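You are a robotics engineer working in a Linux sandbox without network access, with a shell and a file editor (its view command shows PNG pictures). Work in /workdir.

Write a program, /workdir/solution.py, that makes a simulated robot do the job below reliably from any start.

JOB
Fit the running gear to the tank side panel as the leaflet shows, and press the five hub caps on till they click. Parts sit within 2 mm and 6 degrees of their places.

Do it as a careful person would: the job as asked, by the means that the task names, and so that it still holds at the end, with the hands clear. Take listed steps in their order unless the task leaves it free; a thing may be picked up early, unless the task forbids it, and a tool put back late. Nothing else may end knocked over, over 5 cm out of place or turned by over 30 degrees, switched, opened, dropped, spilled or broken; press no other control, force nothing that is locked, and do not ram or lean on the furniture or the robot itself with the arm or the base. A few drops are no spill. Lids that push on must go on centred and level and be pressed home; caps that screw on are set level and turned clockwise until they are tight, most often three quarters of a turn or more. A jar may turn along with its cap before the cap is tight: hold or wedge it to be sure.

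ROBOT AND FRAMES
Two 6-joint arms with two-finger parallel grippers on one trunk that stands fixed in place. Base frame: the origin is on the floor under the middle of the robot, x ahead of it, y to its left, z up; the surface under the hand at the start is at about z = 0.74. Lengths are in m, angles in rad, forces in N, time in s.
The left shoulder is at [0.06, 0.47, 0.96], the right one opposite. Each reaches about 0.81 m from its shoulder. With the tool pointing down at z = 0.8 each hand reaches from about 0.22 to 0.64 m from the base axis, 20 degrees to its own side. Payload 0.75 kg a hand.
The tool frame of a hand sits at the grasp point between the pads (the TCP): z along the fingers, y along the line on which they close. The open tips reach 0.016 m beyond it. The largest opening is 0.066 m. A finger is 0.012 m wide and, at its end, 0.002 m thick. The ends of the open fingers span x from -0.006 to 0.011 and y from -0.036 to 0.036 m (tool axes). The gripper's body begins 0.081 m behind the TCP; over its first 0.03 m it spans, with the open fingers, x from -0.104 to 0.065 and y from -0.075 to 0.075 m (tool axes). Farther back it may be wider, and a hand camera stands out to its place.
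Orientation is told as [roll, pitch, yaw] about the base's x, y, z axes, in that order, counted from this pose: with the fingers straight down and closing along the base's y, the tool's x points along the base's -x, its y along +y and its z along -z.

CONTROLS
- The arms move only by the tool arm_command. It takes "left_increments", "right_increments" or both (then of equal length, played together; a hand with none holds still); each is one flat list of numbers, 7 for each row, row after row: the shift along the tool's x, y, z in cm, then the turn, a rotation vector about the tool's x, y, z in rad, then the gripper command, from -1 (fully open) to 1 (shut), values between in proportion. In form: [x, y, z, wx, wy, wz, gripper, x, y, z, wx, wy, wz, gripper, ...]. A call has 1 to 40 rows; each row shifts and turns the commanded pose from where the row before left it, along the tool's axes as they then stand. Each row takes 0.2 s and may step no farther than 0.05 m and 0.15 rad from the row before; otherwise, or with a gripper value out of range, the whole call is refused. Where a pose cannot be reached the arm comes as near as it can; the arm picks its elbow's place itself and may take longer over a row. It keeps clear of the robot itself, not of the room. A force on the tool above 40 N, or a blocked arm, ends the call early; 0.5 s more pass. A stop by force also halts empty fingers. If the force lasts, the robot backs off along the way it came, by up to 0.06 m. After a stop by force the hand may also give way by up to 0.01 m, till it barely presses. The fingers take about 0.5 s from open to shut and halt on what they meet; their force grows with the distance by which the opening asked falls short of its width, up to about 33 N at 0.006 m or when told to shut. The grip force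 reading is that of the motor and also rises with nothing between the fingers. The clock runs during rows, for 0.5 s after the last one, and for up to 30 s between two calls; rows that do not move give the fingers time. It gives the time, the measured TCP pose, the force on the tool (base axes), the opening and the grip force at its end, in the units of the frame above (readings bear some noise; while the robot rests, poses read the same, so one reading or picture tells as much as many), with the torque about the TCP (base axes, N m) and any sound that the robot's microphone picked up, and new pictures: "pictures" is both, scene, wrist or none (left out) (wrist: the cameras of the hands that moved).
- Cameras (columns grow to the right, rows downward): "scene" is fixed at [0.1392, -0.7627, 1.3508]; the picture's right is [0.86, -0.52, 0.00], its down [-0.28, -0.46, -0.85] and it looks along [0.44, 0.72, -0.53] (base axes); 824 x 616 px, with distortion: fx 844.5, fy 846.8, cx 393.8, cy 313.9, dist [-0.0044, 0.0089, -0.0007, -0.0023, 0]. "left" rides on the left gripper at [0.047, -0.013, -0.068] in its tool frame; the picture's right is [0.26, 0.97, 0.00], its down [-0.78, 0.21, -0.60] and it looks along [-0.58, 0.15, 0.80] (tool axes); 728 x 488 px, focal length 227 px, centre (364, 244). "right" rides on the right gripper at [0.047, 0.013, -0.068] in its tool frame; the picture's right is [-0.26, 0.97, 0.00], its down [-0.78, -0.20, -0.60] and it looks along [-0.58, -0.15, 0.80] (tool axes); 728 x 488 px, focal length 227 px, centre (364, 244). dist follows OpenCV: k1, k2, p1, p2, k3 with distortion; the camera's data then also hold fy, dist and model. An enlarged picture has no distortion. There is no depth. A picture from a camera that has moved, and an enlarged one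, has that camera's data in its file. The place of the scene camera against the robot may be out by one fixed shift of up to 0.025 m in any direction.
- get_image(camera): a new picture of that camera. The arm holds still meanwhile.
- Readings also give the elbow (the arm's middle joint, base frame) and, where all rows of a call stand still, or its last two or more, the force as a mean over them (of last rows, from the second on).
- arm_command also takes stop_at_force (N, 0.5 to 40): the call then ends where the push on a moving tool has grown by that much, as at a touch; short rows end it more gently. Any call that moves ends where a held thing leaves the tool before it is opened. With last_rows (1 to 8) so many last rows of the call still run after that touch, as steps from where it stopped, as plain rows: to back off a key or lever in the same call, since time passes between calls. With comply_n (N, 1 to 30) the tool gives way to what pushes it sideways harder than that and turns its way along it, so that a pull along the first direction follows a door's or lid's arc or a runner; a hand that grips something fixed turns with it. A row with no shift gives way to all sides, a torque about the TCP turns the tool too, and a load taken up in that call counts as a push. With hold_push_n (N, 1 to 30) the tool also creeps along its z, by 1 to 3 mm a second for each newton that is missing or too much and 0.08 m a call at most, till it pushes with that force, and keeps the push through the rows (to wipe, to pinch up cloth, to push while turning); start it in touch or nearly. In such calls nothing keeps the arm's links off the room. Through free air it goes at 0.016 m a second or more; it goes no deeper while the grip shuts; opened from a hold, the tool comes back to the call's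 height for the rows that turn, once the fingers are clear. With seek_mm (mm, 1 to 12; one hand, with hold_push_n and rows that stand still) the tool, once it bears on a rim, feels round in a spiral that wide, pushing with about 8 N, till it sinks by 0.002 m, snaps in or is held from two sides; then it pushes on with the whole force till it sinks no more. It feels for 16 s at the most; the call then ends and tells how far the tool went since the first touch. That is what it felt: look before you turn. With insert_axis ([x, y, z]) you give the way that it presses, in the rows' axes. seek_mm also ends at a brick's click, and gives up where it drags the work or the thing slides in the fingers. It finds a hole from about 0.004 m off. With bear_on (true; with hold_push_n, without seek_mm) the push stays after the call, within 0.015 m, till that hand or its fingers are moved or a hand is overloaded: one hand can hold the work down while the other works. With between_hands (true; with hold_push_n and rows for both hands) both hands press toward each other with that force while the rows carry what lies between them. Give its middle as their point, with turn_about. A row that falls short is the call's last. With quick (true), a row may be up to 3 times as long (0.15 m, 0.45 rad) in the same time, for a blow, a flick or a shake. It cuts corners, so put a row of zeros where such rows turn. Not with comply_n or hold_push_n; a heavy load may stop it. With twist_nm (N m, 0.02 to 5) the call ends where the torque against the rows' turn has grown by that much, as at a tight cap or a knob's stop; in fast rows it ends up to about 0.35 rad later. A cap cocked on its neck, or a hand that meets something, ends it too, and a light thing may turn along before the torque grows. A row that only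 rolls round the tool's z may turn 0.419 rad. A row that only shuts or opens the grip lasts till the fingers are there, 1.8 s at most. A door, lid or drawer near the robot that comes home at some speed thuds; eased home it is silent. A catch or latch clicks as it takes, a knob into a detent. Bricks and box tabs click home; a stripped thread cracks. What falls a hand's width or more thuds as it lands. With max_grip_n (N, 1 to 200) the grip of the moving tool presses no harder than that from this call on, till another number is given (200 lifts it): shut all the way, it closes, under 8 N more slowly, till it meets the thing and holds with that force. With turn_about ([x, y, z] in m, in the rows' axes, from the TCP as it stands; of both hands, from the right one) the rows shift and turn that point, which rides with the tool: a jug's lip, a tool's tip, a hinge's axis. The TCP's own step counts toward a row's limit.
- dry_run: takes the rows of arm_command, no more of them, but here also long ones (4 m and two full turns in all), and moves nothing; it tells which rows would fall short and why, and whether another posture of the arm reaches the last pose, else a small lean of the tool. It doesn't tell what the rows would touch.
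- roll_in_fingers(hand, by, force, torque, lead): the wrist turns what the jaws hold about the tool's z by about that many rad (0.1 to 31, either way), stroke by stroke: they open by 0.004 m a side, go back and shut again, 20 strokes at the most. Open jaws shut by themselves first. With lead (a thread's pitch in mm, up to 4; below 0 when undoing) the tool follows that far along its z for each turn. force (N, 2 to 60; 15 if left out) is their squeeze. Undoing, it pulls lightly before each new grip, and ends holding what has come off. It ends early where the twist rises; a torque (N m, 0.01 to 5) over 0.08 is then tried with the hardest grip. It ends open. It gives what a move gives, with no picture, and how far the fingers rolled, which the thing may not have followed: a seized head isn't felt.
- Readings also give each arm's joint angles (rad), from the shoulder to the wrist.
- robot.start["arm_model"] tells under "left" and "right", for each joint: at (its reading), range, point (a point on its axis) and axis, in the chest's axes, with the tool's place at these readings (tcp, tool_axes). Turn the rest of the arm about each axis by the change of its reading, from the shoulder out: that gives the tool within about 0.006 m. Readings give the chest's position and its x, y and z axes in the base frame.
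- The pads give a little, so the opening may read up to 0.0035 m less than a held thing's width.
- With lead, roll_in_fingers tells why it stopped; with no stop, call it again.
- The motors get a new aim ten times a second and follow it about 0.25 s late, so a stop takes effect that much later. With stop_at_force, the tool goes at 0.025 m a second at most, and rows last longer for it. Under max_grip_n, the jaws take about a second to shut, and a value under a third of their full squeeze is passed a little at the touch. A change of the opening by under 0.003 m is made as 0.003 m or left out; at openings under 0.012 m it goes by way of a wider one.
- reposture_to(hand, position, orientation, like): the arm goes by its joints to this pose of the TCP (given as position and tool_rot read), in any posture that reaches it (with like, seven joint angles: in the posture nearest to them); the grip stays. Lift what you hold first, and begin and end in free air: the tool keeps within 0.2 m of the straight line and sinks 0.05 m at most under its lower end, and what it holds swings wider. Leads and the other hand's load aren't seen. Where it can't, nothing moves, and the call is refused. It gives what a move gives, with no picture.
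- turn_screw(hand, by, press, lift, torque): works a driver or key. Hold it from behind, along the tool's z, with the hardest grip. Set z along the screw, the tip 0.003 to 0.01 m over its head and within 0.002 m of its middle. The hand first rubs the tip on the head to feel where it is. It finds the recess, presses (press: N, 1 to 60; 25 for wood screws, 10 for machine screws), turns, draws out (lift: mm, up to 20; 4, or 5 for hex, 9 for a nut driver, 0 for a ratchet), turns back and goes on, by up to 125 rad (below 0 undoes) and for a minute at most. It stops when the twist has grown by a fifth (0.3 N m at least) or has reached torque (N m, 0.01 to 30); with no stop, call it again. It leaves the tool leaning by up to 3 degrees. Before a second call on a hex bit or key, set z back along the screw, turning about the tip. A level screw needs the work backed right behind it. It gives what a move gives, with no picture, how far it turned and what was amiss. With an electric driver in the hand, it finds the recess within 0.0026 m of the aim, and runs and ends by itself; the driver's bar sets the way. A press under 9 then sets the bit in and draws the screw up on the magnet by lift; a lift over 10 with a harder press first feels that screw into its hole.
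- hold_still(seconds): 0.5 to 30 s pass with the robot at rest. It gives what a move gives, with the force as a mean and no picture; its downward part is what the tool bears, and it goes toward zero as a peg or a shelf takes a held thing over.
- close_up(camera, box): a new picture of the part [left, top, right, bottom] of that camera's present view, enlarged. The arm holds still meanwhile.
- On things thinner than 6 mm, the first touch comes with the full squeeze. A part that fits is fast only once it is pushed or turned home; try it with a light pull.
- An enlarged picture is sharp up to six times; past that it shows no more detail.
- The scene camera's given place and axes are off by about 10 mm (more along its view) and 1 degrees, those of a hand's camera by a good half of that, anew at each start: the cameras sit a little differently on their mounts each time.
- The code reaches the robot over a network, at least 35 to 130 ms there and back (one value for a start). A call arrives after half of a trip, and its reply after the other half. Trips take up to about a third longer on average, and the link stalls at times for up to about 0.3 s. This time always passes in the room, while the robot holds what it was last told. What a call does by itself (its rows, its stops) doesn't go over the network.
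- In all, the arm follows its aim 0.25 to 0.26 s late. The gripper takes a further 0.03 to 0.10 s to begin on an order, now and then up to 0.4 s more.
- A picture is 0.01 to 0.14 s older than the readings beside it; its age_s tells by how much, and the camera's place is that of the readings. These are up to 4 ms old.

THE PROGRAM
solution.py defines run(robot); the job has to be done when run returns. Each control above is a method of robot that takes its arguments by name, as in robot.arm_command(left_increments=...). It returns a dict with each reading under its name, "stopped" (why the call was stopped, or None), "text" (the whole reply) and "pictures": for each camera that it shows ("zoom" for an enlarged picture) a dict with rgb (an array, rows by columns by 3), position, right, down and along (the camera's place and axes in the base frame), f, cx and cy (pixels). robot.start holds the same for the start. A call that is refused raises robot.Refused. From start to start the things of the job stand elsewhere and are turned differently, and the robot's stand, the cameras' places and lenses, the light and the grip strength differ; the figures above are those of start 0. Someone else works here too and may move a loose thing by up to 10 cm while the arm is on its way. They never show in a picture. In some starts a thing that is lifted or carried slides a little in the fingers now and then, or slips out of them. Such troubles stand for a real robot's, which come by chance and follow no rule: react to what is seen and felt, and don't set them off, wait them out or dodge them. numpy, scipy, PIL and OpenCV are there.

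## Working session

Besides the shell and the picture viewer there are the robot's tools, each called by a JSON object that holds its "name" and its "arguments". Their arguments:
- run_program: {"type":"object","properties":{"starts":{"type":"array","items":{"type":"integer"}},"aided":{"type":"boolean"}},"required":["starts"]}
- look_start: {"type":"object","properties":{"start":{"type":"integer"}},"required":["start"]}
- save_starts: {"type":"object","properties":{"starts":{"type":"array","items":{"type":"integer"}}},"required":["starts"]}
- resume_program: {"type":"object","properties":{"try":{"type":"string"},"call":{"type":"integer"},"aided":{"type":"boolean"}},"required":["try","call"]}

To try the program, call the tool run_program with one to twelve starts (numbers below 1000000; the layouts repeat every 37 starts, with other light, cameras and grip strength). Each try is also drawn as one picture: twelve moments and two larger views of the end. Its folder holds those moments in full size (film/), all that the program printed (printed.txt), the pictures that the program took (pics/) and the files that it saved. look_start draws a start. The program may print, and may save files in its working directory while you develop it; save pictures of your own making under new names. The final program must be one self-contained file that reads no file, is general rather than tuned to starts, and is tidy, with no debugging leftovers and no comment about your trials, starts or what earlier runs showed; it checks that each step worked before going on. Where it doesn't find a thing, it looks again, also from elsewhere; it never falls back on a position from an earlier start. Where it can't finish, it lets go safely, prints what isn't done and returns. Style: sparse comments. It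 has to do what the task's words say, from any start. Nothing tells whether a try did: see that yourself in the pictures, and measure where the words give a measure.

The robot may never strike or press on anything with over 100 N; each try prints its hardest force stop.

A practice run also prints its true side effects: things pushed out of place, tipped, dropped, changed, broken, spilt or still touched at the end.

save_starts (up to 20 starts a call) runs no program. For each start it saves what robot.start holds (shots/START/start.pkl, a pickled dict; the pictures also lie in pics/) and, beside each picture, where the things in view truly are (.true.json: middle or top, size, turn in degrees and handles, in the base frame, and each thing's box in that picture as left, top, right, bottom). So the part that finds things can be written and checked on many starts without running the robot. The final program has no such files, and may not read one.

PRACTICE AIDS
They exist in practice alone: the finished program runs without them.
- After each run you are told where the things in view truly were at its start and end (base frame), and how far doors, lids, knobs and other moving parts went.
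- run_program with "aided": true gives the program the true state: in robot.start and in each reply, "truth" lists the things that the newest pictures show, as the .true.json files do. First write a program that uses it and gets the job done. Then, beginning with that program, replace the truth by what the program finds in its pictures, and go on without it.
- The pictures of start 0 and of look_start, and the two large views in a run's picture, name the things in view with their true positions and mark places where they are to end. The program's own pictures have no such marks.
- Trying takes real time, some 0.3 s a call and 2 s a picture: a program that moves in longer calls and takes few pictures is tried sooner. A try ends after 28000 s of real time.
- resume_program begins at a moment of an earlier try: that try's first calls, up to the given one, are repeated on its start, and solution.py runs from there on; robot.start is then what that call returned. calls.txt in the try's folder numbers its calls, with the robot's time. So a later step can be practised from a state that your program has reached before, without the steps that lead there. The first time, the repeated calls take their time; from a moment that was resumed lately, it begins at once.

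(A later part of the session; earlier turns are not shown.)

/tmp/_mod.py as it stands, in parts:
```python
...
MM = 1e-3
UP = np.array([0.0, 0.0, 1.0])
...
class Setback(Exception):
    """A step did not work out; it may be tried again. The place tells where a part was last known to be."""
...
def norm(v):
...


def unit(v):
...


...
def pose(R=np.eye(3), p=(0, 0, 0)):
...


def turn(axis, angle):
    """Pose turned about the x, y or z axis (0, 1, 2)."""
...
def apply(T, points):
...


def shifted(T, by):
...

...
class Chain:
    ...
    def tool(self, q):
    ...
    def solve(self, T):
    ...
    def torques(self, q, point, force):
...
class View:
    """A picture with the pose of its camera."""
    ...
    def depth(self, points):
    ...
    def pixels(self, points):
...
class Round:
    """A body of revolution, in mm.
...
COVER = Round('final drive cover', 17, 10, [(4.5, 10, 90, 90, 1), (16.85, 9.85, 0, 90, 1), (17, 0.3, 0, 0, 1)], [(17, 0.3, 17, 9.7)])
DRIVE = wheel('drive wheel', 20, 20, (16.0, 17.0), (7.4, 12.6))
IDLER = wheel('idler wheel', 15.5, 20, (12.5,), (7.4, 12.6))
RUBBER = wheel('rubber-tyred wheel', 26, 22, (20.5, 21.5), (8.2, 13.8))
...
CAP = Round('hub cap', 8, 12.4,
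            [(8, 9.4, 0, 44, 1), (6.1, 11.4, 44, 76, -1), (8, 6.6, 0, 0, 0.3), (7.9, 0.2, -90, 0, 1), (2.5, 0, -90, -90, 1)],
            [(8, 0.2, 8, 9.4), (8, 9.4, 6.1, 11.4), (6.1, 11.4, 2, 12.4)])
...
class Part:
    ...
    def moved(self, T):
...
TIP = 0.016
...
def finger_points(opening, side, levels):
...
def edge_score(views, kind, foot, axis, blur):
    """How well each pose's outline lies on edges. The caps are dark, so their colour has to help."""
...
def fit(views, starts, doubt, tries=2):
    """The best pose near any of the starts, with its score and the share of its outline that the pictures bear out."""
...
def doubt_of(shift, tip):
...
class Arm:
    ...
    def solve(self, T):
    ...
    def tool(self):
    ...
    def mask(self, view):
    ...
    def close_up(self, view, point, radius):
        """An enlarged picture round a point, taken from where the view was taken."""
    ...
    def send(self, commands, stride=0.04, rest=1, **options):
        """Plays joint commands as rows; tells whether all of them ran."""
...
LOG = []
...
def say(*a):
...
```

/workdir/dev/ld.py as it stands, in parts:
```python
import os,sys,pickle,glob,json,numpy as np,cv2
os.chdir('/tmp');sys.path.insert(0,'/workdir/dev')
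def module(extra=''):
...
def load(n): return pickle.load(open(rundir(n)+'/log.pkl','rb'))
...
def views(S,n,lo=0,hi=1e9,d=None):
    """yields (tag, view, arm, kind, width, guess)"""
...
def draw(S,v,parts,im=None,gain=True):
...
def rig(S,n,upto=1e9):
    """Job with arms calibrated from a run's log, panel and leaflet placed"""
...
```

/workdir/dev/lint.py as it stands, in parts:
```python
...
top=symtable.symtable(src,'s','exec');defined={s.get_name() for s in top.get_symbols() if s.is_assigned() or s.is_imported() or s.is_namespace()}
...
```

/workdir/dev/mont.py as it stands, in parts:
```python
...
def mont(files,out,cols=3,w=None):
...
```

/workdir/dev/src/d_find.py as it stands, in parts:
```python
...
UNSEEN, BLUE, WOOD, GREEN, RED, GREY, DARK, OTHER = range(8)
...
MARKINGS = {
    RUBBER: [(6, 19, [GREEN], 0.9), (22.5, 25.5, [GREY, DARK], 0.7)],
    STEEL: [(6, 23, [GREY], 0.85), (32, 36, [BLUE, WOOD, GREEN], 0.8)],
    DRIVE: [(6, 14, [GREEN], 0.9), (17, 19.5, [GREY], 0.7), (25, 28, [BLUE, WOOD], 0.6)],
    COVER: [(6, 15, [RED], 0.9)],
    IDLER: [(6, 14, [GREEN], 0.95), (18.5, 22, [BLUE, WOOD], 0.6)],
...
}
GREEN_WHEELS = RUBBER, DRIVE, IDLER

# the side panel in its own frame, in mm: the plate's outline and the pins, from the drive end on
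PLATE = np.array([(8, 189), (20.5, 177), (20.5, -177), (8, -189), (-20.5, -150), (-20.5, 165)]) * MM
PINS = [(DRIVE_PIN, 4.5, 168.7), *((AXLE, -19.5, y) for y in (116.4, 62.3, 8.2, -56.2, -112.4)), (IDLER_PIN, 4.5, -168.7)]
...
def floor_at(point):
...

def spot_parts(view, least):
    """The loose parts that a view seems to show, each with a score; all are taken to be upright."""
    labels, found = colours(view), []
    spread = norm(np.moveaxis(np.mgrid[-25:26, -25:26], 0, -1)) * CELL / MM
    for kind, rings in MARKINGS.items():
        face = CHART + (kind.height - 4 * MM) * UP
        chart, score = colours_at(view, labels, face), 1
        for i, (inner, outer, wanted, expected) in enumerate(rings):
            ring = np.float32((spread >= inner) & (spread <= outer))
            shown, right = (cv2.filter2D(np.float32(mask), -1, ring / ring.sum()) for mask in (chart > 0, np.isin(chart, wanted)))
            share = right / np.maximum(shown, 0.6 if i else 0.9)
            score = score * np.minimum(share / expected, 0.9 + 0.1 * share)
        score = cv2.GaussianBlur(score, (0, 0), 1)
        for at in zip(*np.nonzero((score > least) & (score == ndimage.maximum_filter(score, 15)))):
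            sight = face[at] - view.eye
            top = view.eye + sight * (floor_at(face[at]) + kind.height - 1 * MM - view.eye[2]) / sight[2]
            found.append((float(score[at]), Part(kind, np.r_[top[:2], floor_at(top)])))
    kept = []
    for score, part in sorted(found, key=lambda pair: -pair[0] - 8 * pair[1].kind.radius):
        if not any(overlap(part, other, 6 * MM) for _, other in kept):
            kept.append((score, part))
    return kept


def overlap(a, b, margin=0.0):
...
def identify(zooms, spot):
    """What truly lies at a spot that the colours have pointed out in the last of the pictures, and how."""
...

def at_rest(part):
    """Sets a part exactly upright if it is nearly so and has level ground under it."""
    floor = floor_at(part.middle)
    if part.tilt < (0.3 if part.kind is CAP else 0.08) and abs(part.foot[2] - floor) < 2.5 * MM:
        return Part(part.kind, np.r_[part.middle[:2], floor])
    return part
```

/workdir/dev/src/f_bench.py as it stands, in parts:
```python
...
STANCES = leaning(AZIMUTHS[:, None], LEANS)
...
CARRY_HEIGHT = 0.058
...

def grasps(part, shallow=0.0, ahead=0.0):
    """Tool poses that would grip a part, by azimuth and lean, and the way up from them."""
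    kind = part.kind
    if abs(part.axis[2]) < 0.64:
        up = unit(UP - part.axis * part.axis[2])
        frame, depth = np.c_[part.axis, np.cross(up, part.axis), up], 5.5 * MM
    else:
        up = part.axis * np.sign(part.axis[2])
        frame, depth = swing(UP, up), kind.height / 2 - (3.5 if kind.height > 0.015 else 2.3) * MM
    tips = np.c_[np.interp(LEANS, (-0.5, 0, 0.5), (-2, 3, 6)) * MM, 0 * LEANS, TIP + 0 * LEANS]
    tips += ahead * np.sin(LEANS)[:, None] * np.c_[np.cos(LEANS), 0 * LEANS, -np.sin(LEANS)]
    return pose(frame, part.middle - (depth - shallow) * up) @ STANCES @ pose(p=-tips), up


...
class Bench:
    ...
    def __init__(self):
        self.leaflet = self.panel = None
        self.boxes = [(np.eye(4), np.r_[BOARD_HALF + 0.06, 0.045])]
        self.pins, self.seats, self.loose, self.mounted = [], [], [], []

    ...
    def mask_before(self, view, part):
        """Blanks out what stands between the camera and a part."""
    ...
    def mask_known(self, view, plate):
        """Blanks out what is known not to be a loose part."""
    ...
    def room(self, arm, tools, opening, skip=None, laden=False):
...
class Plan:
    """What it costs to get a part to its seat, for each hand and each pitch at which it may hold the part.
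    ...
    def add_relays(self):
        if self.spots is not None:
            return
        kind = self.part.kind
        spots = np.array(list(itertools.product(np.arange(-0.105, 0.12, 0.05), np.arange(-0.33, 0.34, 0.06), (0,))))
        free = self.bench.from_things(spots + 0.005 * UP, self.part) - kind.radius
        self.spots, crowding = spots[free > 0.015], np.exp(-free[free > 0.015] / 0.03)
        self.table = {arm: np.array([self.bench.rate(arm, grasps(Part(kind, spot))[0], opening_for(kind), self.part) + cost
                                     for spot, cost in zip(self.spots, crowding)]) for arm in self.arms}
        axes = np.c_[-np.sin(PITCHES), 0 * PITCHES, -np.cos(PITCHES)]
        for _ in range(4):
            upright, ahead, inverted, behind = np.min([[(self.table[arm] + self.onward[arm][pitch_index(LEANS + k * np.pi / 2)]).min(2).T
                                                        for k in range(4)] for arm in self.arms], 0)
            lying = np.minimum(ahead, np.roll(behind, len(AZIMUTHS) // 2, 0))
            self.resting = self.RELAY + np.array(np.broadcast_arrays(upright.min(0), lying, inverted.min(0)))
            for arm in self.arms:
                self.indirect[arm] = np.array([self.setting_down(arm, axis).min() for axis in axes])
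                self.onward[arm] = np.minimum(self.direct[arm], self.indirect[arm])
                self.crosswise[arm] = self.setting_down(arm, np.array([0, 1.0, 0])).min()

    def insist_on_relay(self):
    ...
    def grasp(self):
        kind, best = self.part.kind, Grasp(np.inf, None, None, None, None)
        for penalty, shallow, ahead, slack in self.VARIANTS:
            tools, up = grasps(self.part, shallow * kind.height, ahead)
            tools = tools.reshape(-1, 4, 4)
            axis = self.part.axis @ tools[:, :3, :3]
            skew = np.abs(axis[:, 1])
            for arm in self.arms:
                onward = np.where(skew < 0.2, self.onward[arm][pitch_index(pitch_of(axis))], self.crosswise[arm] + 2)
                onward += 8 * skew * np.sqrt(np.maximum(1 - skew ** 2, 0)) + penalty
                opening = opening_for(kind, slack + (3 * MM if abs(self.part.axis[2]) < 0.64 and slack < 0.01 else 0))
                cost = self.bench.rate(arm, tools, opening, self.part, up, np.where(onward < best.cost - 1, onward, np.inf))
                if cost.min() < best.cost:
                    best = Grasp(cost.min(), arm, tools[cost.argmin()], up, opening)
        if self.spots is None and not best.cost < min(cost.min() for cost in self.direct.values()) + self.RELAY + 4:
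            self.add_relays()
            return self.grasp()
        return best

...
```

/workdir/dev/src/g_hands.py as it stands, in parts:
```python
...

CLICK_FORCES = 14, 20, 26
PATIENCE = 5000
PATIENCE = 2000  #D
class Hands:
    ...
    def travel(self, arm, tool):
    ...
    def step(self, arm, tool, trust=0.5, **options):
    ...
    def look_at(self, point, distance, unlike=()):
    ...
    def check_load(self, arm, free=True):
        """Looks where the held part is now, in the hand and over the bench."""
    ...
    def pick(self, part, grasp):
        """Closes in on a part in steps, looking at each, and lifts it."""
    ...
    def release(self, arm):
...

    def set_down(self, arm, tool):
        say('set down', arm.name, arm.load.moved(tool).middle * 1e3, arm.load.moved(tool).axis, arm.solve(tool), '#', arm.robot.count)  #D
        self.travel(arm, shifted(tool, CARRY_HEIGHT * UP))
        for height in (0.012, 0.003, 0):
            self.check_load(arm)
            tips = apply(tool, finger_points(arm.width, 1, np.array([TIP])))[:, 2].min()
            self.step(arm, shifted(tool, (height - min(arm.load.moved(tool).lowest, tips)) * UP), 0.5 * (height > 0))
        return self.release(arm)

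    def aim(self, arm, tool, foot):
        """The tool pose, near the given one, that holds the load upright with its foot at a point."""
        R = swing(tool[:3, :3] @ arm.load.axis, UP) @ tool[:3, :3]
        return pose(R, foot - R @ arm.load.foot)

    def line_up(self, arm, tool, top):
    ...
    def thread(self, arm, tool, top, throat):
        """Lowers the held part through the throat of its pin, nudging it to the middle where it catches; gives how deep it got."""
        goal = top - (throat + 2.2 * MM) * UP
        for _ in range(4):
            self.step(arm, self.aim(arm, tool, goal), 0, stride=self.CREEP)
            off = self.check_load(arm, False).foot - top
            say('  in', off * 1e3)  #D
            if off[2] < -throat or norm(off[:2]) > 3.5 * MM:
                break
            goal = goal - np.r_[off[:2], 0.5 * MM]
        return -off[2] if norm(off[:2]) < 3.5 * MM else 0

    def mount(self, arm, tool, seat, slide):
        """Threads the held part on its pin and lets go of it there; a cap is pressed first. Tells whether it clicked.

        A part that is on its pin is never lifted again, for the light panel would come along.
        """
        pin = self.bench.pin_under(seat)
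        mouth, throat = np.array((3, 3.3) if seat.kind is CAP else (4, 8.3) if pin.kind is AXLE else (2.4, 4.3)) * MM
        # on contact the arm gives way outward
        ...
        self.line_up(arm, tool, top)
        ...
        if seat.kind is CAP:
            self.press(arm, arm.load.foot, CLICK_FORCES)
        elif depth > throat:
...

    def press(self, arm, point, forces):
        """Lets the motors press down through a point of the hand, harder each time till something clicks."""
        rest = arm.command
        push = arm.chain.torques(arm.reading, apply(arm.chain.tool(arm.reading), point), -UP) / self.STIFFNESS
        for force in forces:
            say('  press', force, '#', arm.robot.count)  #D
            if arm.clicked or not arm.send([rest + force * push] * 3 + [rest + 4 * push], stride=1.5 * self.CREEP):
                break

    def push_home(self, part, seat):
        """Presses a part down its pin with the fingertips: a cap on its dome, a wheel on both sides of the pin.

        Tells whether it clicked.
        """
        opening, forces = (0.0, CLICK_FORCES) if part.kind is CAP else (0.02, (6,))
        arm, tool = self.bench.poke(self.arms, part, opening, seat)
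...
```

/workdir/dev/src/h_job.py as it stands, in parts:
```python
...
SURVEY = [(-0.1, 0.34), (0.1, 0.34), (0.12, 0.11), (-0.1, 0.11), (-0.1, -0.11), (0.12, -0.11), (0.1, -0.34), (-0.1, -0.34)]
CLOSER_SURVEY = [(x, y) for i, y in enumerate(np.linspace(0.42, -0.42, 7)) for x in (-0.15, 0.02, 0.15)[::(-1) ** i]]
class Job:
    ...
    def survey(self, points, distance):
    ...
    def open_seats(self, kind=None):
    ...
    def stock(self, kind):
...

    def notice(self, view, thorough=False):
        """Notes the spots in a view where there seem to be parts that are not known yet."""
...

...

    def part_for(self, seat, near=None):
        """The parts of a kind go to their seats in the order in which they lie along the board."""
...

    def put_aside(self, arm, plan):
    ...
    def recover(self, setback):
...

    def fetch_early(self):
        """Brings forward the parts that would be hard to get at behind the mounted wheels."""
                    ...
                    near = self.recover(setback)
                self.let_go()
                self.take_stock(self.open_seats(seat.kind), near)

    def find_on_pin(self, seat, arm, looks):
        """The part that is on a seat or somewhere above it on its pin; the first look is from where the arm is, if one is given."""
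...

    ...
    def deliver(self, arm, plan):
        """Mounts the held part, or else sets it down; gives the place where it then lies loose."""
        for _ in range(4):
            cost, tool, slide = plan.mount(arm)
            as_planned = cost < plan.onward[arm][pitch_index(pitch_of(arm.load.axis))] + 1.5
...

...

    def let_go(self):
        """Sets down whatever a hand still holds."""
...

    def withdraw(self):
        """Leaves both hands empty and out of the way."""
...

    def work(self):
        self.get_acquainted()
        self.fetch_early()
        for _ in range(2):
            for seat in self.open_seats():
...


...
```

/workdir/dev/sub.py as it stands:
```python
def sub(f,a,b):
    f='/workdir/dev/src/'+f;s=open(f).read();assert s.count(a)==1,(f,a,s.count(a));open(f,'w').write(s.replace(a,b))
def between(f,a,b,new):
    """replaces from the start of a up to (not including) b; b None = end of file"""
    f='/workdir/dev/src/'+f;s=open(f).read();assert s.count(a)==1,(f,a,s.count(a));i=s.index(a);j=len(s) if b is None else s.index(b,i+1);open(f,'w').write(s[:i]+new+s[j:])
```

```bash
cd /workdir/dev; cat > /tmp/e3.py <<'E'
import sys; sys.path.insert(0,'/workdir/dev')
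from sub import *
# pressing
sub('g_hands.py','''CLICK_FORCES = 14, 20, 26
''','')
sub('g_hands.py','self.press(arm, arm.load.foot, CLICK_FORCES)','self.press(arm, arm.load.foot, (14, 19))')
sub('g_hands.py','(0.0, CLICK_FORCES) if','(0.0, (14, 20, 26)) if')
between('g_hands.py','    def press(self','    def push_home','''    def press(self, arm, point, forces):
        """Lets the motors press through a point of the hand, harder each time till something clicks.

        The axles stand at the panel's very edge, so the push slants toward its middle lest it tip.
        """
        rest, way = arm.command, 0.2 * self.bench.panel[:3, 0] - UP
        push = arm.chain.torques(arm.reading, apply(arm.chain.tool(arm.reading), point), way) / self.STIFFNESS
        for force in forces:
            say('  press', force, '#', arm.robot.count)  #D
            if not arm.send([rest + force * push] * 3 + [rest + 4 * push], stride=1.5 * self.CREEP) or arm.clicked:
                break

''')
sub('g_hands.py','''        for _ in range(4):
            self.step(arm, self.aim(arm, tool, goal), 0, stride=self.CREEP)''','''        for _ in range(5):
            self.step(arm, self.aim(arm, tool, goal), 0, stride=self.CREEP)''')
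sub('g_hands.py','goal = goal - np.r_[off[:2], 0.5 * MM]','goal = goal - np.r_[0.9 * off[:2], MM]')
sub('g_hands.py','(3, 3.3) if seat.kind is CAP','(2.3, 3.1) if seat.kind is CAP')
sub('g_hands.py','goal = top - (throat + 2.2 * MM) * UP','goal = top - (throat + 2.4 * MM) * UP')
# set down
between('g_hands.py','    def set_down','    def aim','''    def set_down(self, arm, tool):
        say('set down', arm.name, arm.load.moved(tool).middle * 1e3, arm.load.moved(tool).axis, arm.solve(tool), '#', arm.robot.count)  #D
        self.travel(arm, shifted(tool, CARRY_HEIGHT * UP))
        for height in (0.012, 0.003, 0):
            self.check_load(arm)
            tips = apply(tool, finger_points(arm.width, 1, np.array([TIP])))[:, 2].min()
            goal = shifted(tool, (height - min(arm.load.moved(tool).lowest, tips)) * UP)
            if height == 0 and arm.tool[2, 3] > goal[2, 3] + 9 * MM:
                self.bench.taken.append(goal[:3, 3])
                raise Setback('something lies where the part was to be set down')
            self.step(arm, goal, 0.5 * (height > 0), stride=4 * self.CREEP)
        return self.release(arm)

''')
sub('f_bench.py','self.pins, self.seats, self.loose, self.mounted = [], [], [], []','self.pins, self.seats, self.loose, self.mounted, self.taken = [], [], [], [], []')
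sub('f_bench.py','''        self.spots, crowding = spots[free > 0.015]''','''        for place in self.bench.taken:
            free = np.minimum(free, norm((spots - place)[:, :2]) - 0.05)
        self.spots, crowding = spots[free > 0.015]''')
# finer grasps in tight places
sub('f_bench.py','def grasps(part, shallow=0.0, ahead=0.0):','def grasps(part, shallow=0.0, ahead=0.0, twist=0.0):')
sub('f_bench.py','* up) @ STANCES @ pose(p=-tips), up','* up) @ turn(2, twist) @ STANCES @ pose(p=-tips), up')
sub('f_bench.py','''        for penalty, shallow, ahead, slack in self.VARIANTS:
            tools, up = grasps(self.part, shallow * kind.height, ahead)
''','''        for twist, (penalty, shallow, ahead, slack) in itertools.product((0, 0.06, -0.06), self.VARIANTS):
            if twist and best.cost < 9:
                break
            tools, up = grasps(self.part, shallow * kind.height, ahead, twist)
''')
# wheels on their rims
sub('d_find.py','''GREEN_WHEELS = RUBBER, DRIVE, IDLER
''','''GREEN_WHEELS = RUBBER, DRIVE, IDLER
ON_RIM = Round('any wheel on its rim', 26, 26, [], [(26, 0, 26, 26)])
RIM_MARKINGS = {ON_RIM: [(0, 13, [GREEN, GREY, DARK, RED], 0.9), (33, 37, [BLUE, WOOD], 0.7)]}
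''')
sub('d_find.py','def spot_parts(view, least):','def spot_parts(view, markings, least):')
sub('d_find.py','for kind, rings in MARKINGS.items():','for kind, rings in markings.items():')
sub('d_find.py','''def at_rest(part):
    """Sets a part exactly upright if it is nearly so and has level ground under it."""
    floor = floor_at(part.middle)
''','''def identify_on_rim(zooms, spot, kinds):
    """The wheel of one of these kinds that stands on its rim at a spot."""
    rng, eye, fits = np.random.default_rng(0), zooms[-1].eye, []
    for kind in kinds:
        middle = eye + (spot.top - eye) * (spot.foot[2] + kind.radius - eye[2]) / (spot.top - eye)[2]
        axes = turn(2, rng.uniform(0, 2 * np.pi, 5000))[:, :3, 0]
        feet = middle + rng.standard_normal((5000, 3)) * (5 * MM, 5 * MM, 0) - axes * kind.height / 2
        likely = np.argsort(-edge_score(zooms, kind, feet, axes, 1.2 * MM))[:6]
        fits.append(fit(zooms, [Part(kind, feet[i], axes[i]) for i in likely], doubt_of((2, 2, 1), 0.1), 1))
        say('   ', kind.name[:6], 'on rim %.3f %.2f' % fits[-1][1:], fits[-1].part.middle * 1e3, fits[-1].part.axis)  #D
    return max(fits, key=lambda found: found.score)


def at_rest(part):
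    """Sets a part exactly upright if it is nearly so and has level ground under it.

    A wheel's two faces are alike; of one that stands on its rim, the face toward the arms counts as the top.
    """
    floor = floor_at(part.middle)
    if part.kind not in (CAP, COVER) and part.axis @ (-1, 0.5 * np.sign(part.middle[1]), 3) < 0:
        part = Part(part.kind, part.top, -part.axis)
''')
between('h_job.py','    def notice','    def part_for','''    def notice(self, view, search='plain'):
        """Notes the spots in a view where there seem to be parts that are not known yet.

        The search is a plain one, or covers the panel too, or is for wheels on their rims.
        """
        self.bench.mask_known(view, plate=search != 'panel')
        spots = spot_parts(view, RIM_MARKINGS, 0.6) if search == 'rims' else spot_parts(view, MARKINGS, 0.3)
        spots = [(score * (0.8 + 0.2 * unit(view.eye - spot.middle)[2]), spot) for score, spot in spots
                 if not any(overlap(spot, part, 6 * MM) for part in self.bench.loose)]
        self.hints += spots
        return spots

    def examine(self, spot, search, missing):
        """Takes a close look at a spot, from two sides if need be, and adds what lies there to the loose parts."""
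        self.examined.append(spot)
        zooms = []
        for _ in range(3):
            arm, view = self.hands.look_at(spot.middle, 0.145, zooms)
            near = [pair for pair in self.notice(view, search) if overlap(pair[1], spot, 0.012)] if view else []
            if not near:
                say('nothing at', spot.kind.name, spot.foot * 1e3)  #D
                return
            spot = max(near, key=lambda pair: pair[0])[1]
            zooms.append(self.bench.mask_before(arm.close_up(view, spot.middle, spot.kind.radius + 0.016), spot))
            if spot.kind in (CAP, ON_RIM) and len(zooms) == 1:
                continue
            found = identify_on_rim(zooms[-2:], spot, missing - {CAP}) if spot.kind is ON_RIM else identify(zooms[-2:], spot)
            say('examined', found.part.kind.name, found.part.middle * 1e3, found.part.axis, '%.2f' % found.share, '#', arm.robot.count)  #D
            LOG.append(('load', arm.name, found.part.kind.name, found.part.foot, found.part.axis, found.share, arm.robot.count))  #D
            if found.share > (0.68 if len(zooms) == 1 else 0.55):
                return self.bench.loose.append(at_rest(found.part))
            if found.share < 0.3 and len(zooms) == 2:
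                return

    def missing(self, seats):
        return {seat.kind for seat in seats if len(self.stock(seat.kind)) < sum(other.kind is seat.kind for other in seats)}

    def follow_hints(self, seats, search, least, last):
        """Examines the spots that score enough, best and nearest first, while parts are missing."""
        while missing := self.missing(seats):
            worth = dict.fromkeys(GREEN_WHEELS if missing.intersection(GREEN_WHEELS) else (), 0.8) | dict.fromkeys(missing, 1)
            worth = {ON_RIM: missing != {CAP}} if search == 'rims' else worth
            hints = [(score * worth.get(spot.kind, 0), spot) for score, spot in self.hints
                     if not any(overlap(spot, other, 6 * MM) for other in self.bench.loose + self.examined)]
            hints = [(score - 0.25 * norm(spot.foot - last), spot) for score, spot in hints if score > least]
            if not hints:
                break
            spot = max(hints, key=lambda pair: pair[0])[1]
            last = spot.foot
            self.examine(spot, search, missing)

    def take_stock(self, seats, near=None):
        """Looks about till there is a loose part for each of the seats, starting where one was last seen."""
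        # where to look, from how far, the kind of search, and the least score that is then worth a close look
        rounds = [([], 0, 'plain', 0.7)]
        if near is not None:
            here = [near[:2]]
            around = [near[:2] + 0.09 * np.array(way) for way in ((1, 0), (0, 1), (-1, 0), (0, -1))]
            rounds += [(here, 0.2, 'plain', 0.6), (around, 0.18, 'plain', 0.6), (here + around, 0.18, 'rims', 0.65),
                       (SURVEY, 0.22, 'plain', 0.55), (here, 0.15, 'panel', 0.45)]
        rounds += [([], 0, 'plain', 0.5), (SURVEY, 0.22, 'rims', 0.6), (CLOSER_SURVEY, 0.17, 'panel', 0.35)]
        start = np.zeros(3) if near is None else near
        for points, distance, search, least in rounds:
            for point in points:
                if self.missing(seats) - ({CAP} if search == 'rims' else set()):
                    for view in self.survey([point], distance):
                        self.notice(view, search)
                    self.follow_hints(seats, search, 0.75, start)
            self.follow_hints(seats, search, least, start)
            if not self.missing(seats):
                return
            self.examined.clear()
            self.hints = [pair for pair in self.hints if pair[0] < least]

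''')
between('h_job.py','    def fetch_early','    def find_on_pin','''    def early_grasp(self, seat):
        """The plan and grasp that bring forward a part which would be harder to get at behind the mounted wheels."""
        bench, loose = self.bench, list(self.bench.loose)
        for earlier in bench.seats[:bench.seats.index(seat)]:
            bench.loose = [part for part in bench.loose if part is not self.part_for(earlier)]
            bench.mounted.append(earlier)
        part = self.part_for(seat)
        plan = part and part.middle[0] > bench.panel[0, 3] and Plan(bench, self.hands.arms, part, seat)
        later = plan.grasp().cost if plan else 0
        if later > 7:
            plan.insist_on_relay()
        bench.loose, bench.mounted = loose, []
        grasp = plan.grasp() if later > 7 else None
        if grasp: say('early?', part.kind.name, part.middle * 1e3, '%.1f %.1f' % (later, grasp.cost))  #D
        return (plan, grasp) if grasp and grasp.cost < later - 1 else (None, None)

    def fetch_early(self, seat):
        near = None
        for _ in range(5):
            try:
                near = self.let_go(near)
                if near is not None:
                    self.take_stock(self.open_seats(seat.kind), near)
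                plan, grasp = self.early_grasp(seat)
                if plan is None:
                    return
                self.hands.pick(plan.part, grasp)
                near = self.put_aside(grasp.arm, plan)
            except Setback as setback:
                near = self.recover(setback)

''')
sub('h_job.py','''        self.fetch_early()
''','''        for seat in self.bench.seats:
            self.fetch_early(seat)
''')
sub('h_job.py','''                self.let_go()
                if self.snags:''','''                near = self.let_go(near)
                if self.snags:''')
between('h_job.py','    def let_go','    def withdraw','''    def let_go(self, near=None):
        """Sets down whatever a hand still holds; gives the place of that part, or else the one given."""
        for arm in self.hands.arms:
            if arm.held:
                near = self.put_aside(arm, Plan(self.bench, self.hands.arms, arm.held, self.open_seats(arm.held.kind)[0]))
        return near

''')
E
python3 /tmp/e3.py; ./build.sh x_main.py; python3 lint.py; python3 t40.py 021_start93 | head -3; cat > t45.py <<'E'
from ld import *
import time
S=module();np.set_printoptions(precision=2,suppress=True,linewidth=170)
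for n in ('021_start93','021_start98','021_start89','021_start92','021_start97'):
    job,d=rig(S,n,130);t=time.time()
    for seat in job.bench.seats:
        plan,g=job.early_grasp(seat)
        if plan: print(n,plan.part.middle*1e3,g.cost,g.arm.solve(g.tool),job.bench.room(g.arm,g.tool[None],g.opening,plan.part)*1e3)
    print(time.time()-t)
print(open('/tmp/log.txt').read())
E
python3 t45.py
```

```text
undefined self top
once: ['__getattr__']
lines 1856 longest 140
[ 131.81 -124.88    0.  ]
0 right az 20 lean 49.5 cost 6.1 strain 2.3 room -0.4 pt [ 32.86  46.   -50.  ] -0.4 [ 0.67  1.37  0.64 -0.75  0.37  0.84]
1.5 right az 20 lean 49.5 cost 5.9 strain 2.2 room -0.4 pt [ 32.86  46.   -50.  ] -0.4 [ 0.67  1.36  0.64 -0.74  0.37  0.84]
021_start93 [ 131.81 -124.88    6.2 ] 18.175225449047606 [ 0.69  1.38  0.61 -0.81  0.43  0.94] [2.38]
5.145237684249878
4.963598966598511
10.168537378311157
021_start92 [175.21 148.21  -1.86] 18.634530133312218 [-0.86  1.24  0.85  0.89  0.89 -1.63] [2.49]
7.155021905899048
5.9381468296051025
early? hub cap [ 131.81 -124.88    6.2 ] inf 18.2
early? hub cap [141.3  -39.26   6.2 ] 15.1 16.3
early? hub cap [180.98  35.38  -2.84] 23.3 23.3
early? hub cap [175.21 148.21  -1.86] 19.8 18.6
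early? hub cap [160.62 -45.96  -1.8 ] 11.0 14.9
```

```bash
cd /workdir/dev; python3 - <<'E'
from sub import *
sub('h_job.py',"grasp.cost < later - 1 else","grasp.cost < later + (2 if later > 12 else -1) else")
E
cat > t46.py <<'E'
from ld import *
import time
S=module();np.set_printoptions(precision=2,suppress=True,linewidth=170);S.say=print
job,d=rig(S,'021_start97',400);c=np.array([-.132,-.012,.02]);Z=[]
def crop(v,p,r):
    q=v.pixels(p);s=244/(r*v.f/v.depth(p));M=np.array([[s,0,363.5-s*q[0]],[0,s,243.5-s*q[1]]])
    z=S.View(dict(rgb=cv2.warpAffine(v.rgb,M,(728,488),flags=cv2.INTER_CUBIC),f=v.f*s,cx=(M@np.r_[v.centre,1])[0]+.5,cy=(M@np.r_[v.centre,1])[1]+.5),v.T,v.white);return z
for k in (181,184,191,411,415,588,597):
    v=views(S,'021_start97',k,k,d)[1][0];arm=[a for a in job.hands.arms if a.name==v.arm][0];arm.width=v.width;arm.mask(v)
    sp=job.notice(v,'rims');print(k,[(round(s,2),p.foot[:2]*1e3) for s,p in sp])
    sp=[p for s,p in sp if S.norm((p.foot-c)[:2])<.03]
    if sp: Z.append((crop(v,sp[0].middle,.042),sp[0]))
ims=[]
for i in range(1,len(Z)):
    t=time.time();f=S.identify_on_rim([Z[i-1][0],Z[i][0]],Z[i][1],[S.DRIVE,S.IDLER,S.STEEL]);print(time.time()-t);ims.append(draw(S,Z[i][0],[f.part]))
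mont(ims,'/tmp/m.png',3,500)
E
python3 t46.py
```

```text
181 [(np.float64(0.98), array([-73.96, -25.46])), (np.float64(0.84), array([-191.4,  177.2])), (np.float64(0.82), array([206.83,  56.34])), (np.float64(0.82), array([-189.85,   87.33])), (np.float64(0.73), array([-126.89,   -4.87]))]
184 [(np.float64(0.94), array([-85.48, -26.61])), (np.float64(0.87), array([-208.79,   77.43]))]
191 [(np.float64(0.98), array([-86.95, -28.22])), (np.float64(0.97), array([-209.63,    3.61])), (np.float64(0.97), array([-132.29,  -16.52])), (np.float64(0.88), array([-236.19,   73.92])), (np.float64(0.55), array([  2.27, 128.28]))]
411 [(np.float64(1.0), array([-79.5 , -36.52])), (np.float64(0.98), array([-136.61,  -11.63])), (np.float64(0.91), array([-198.02,  -44.04])), (np.float64(0.9), array([-198.02,  -90.83])), (np.float64(0.76), array([-196.46,   21.46]))]
415 [(np.float64(0.92), array([-81.14, -39.02])), (np.float64(0.95), array([-136.47,  -11.35])), (np.float64(0.94), array([-215.91,   -7.88]))]
588 [(np.float64(0.97), array([-85.54, -39.64])), (np.float64(0.96), array([-132.2 ,   -9.02])), (np.float64(0.75), array([-202.31,   63.87]))]
597 [(np.float64(0.94), array([-88.06, -40.88])), (np.float64(0.67), array([-133.5 ,  -23.84]))]
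    drive  on rim 0.067 0.29 [-132.36  -14.71   19.77] [ 0.99 -0.14 -0.  ]
    idler  on rim 0.007 0.16 [-137.68  -10.08   15.69] [ 0.95 -0.3   0.  ]
    steel- on rim 0.009 0.15 [-127.85  -22.67   25.03] [ 0.85  0.53 -0.01]
8.036886930465698
    drive  on rim 0.106 0.42 [-132.3   -14.85   19.77] [ 0.99 -0.14 -0.  ]
    idler  on rim 0.029 0.20 [-138.18   -9.47   15.35] [ 0.95 -0.28 -0.15]
    steel- on rim 0.002 0.15 [-135.06   -8.82   25.03] [ 0.96 -0.28  0.05]
8.238173246383667
    drive  on rim 0.155 0.61 [-132.47  -14.98   19.79] [-0.99  0.14  0.  ]
    idler  on rim 0.058 0.21 [-136.66  -11.23   16.36] [ 0.95 -0.3  -0.08]
    steel- on rim 0.045 0.26 [-140.41   -2.26   25.03] [-0.97 -0.24 -0.03]
8.007491827011108
    drive  on rim 0.019 0.25 [-123.6    -8.36   19.36] [-0.99 -0.08  0.09]
    idler  on rim 0.001 0.23 [-120.82   -5.73   15.86] [-0.99 -0.12  0.04]
    steel- on rim 0.010 0.23 [-123.48  -13.37   24.75] [-0.94 -0.33 -0.07]
9.388278484344482
    drive  on rim 0.022 0.20 [-142.15  -13.6    20.89] [ 0.97 -0.23  0.11]
    idler  on rim -0.013 0.21 [-134.65   -8.16   14.9 ] [ 0.67 -0.74  0.03]
    steel- on rim -0.013 0.15 [-144.51  -23.72   24.66] [ 0.74 -0.67 -0.03]
9.430145740509033
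```

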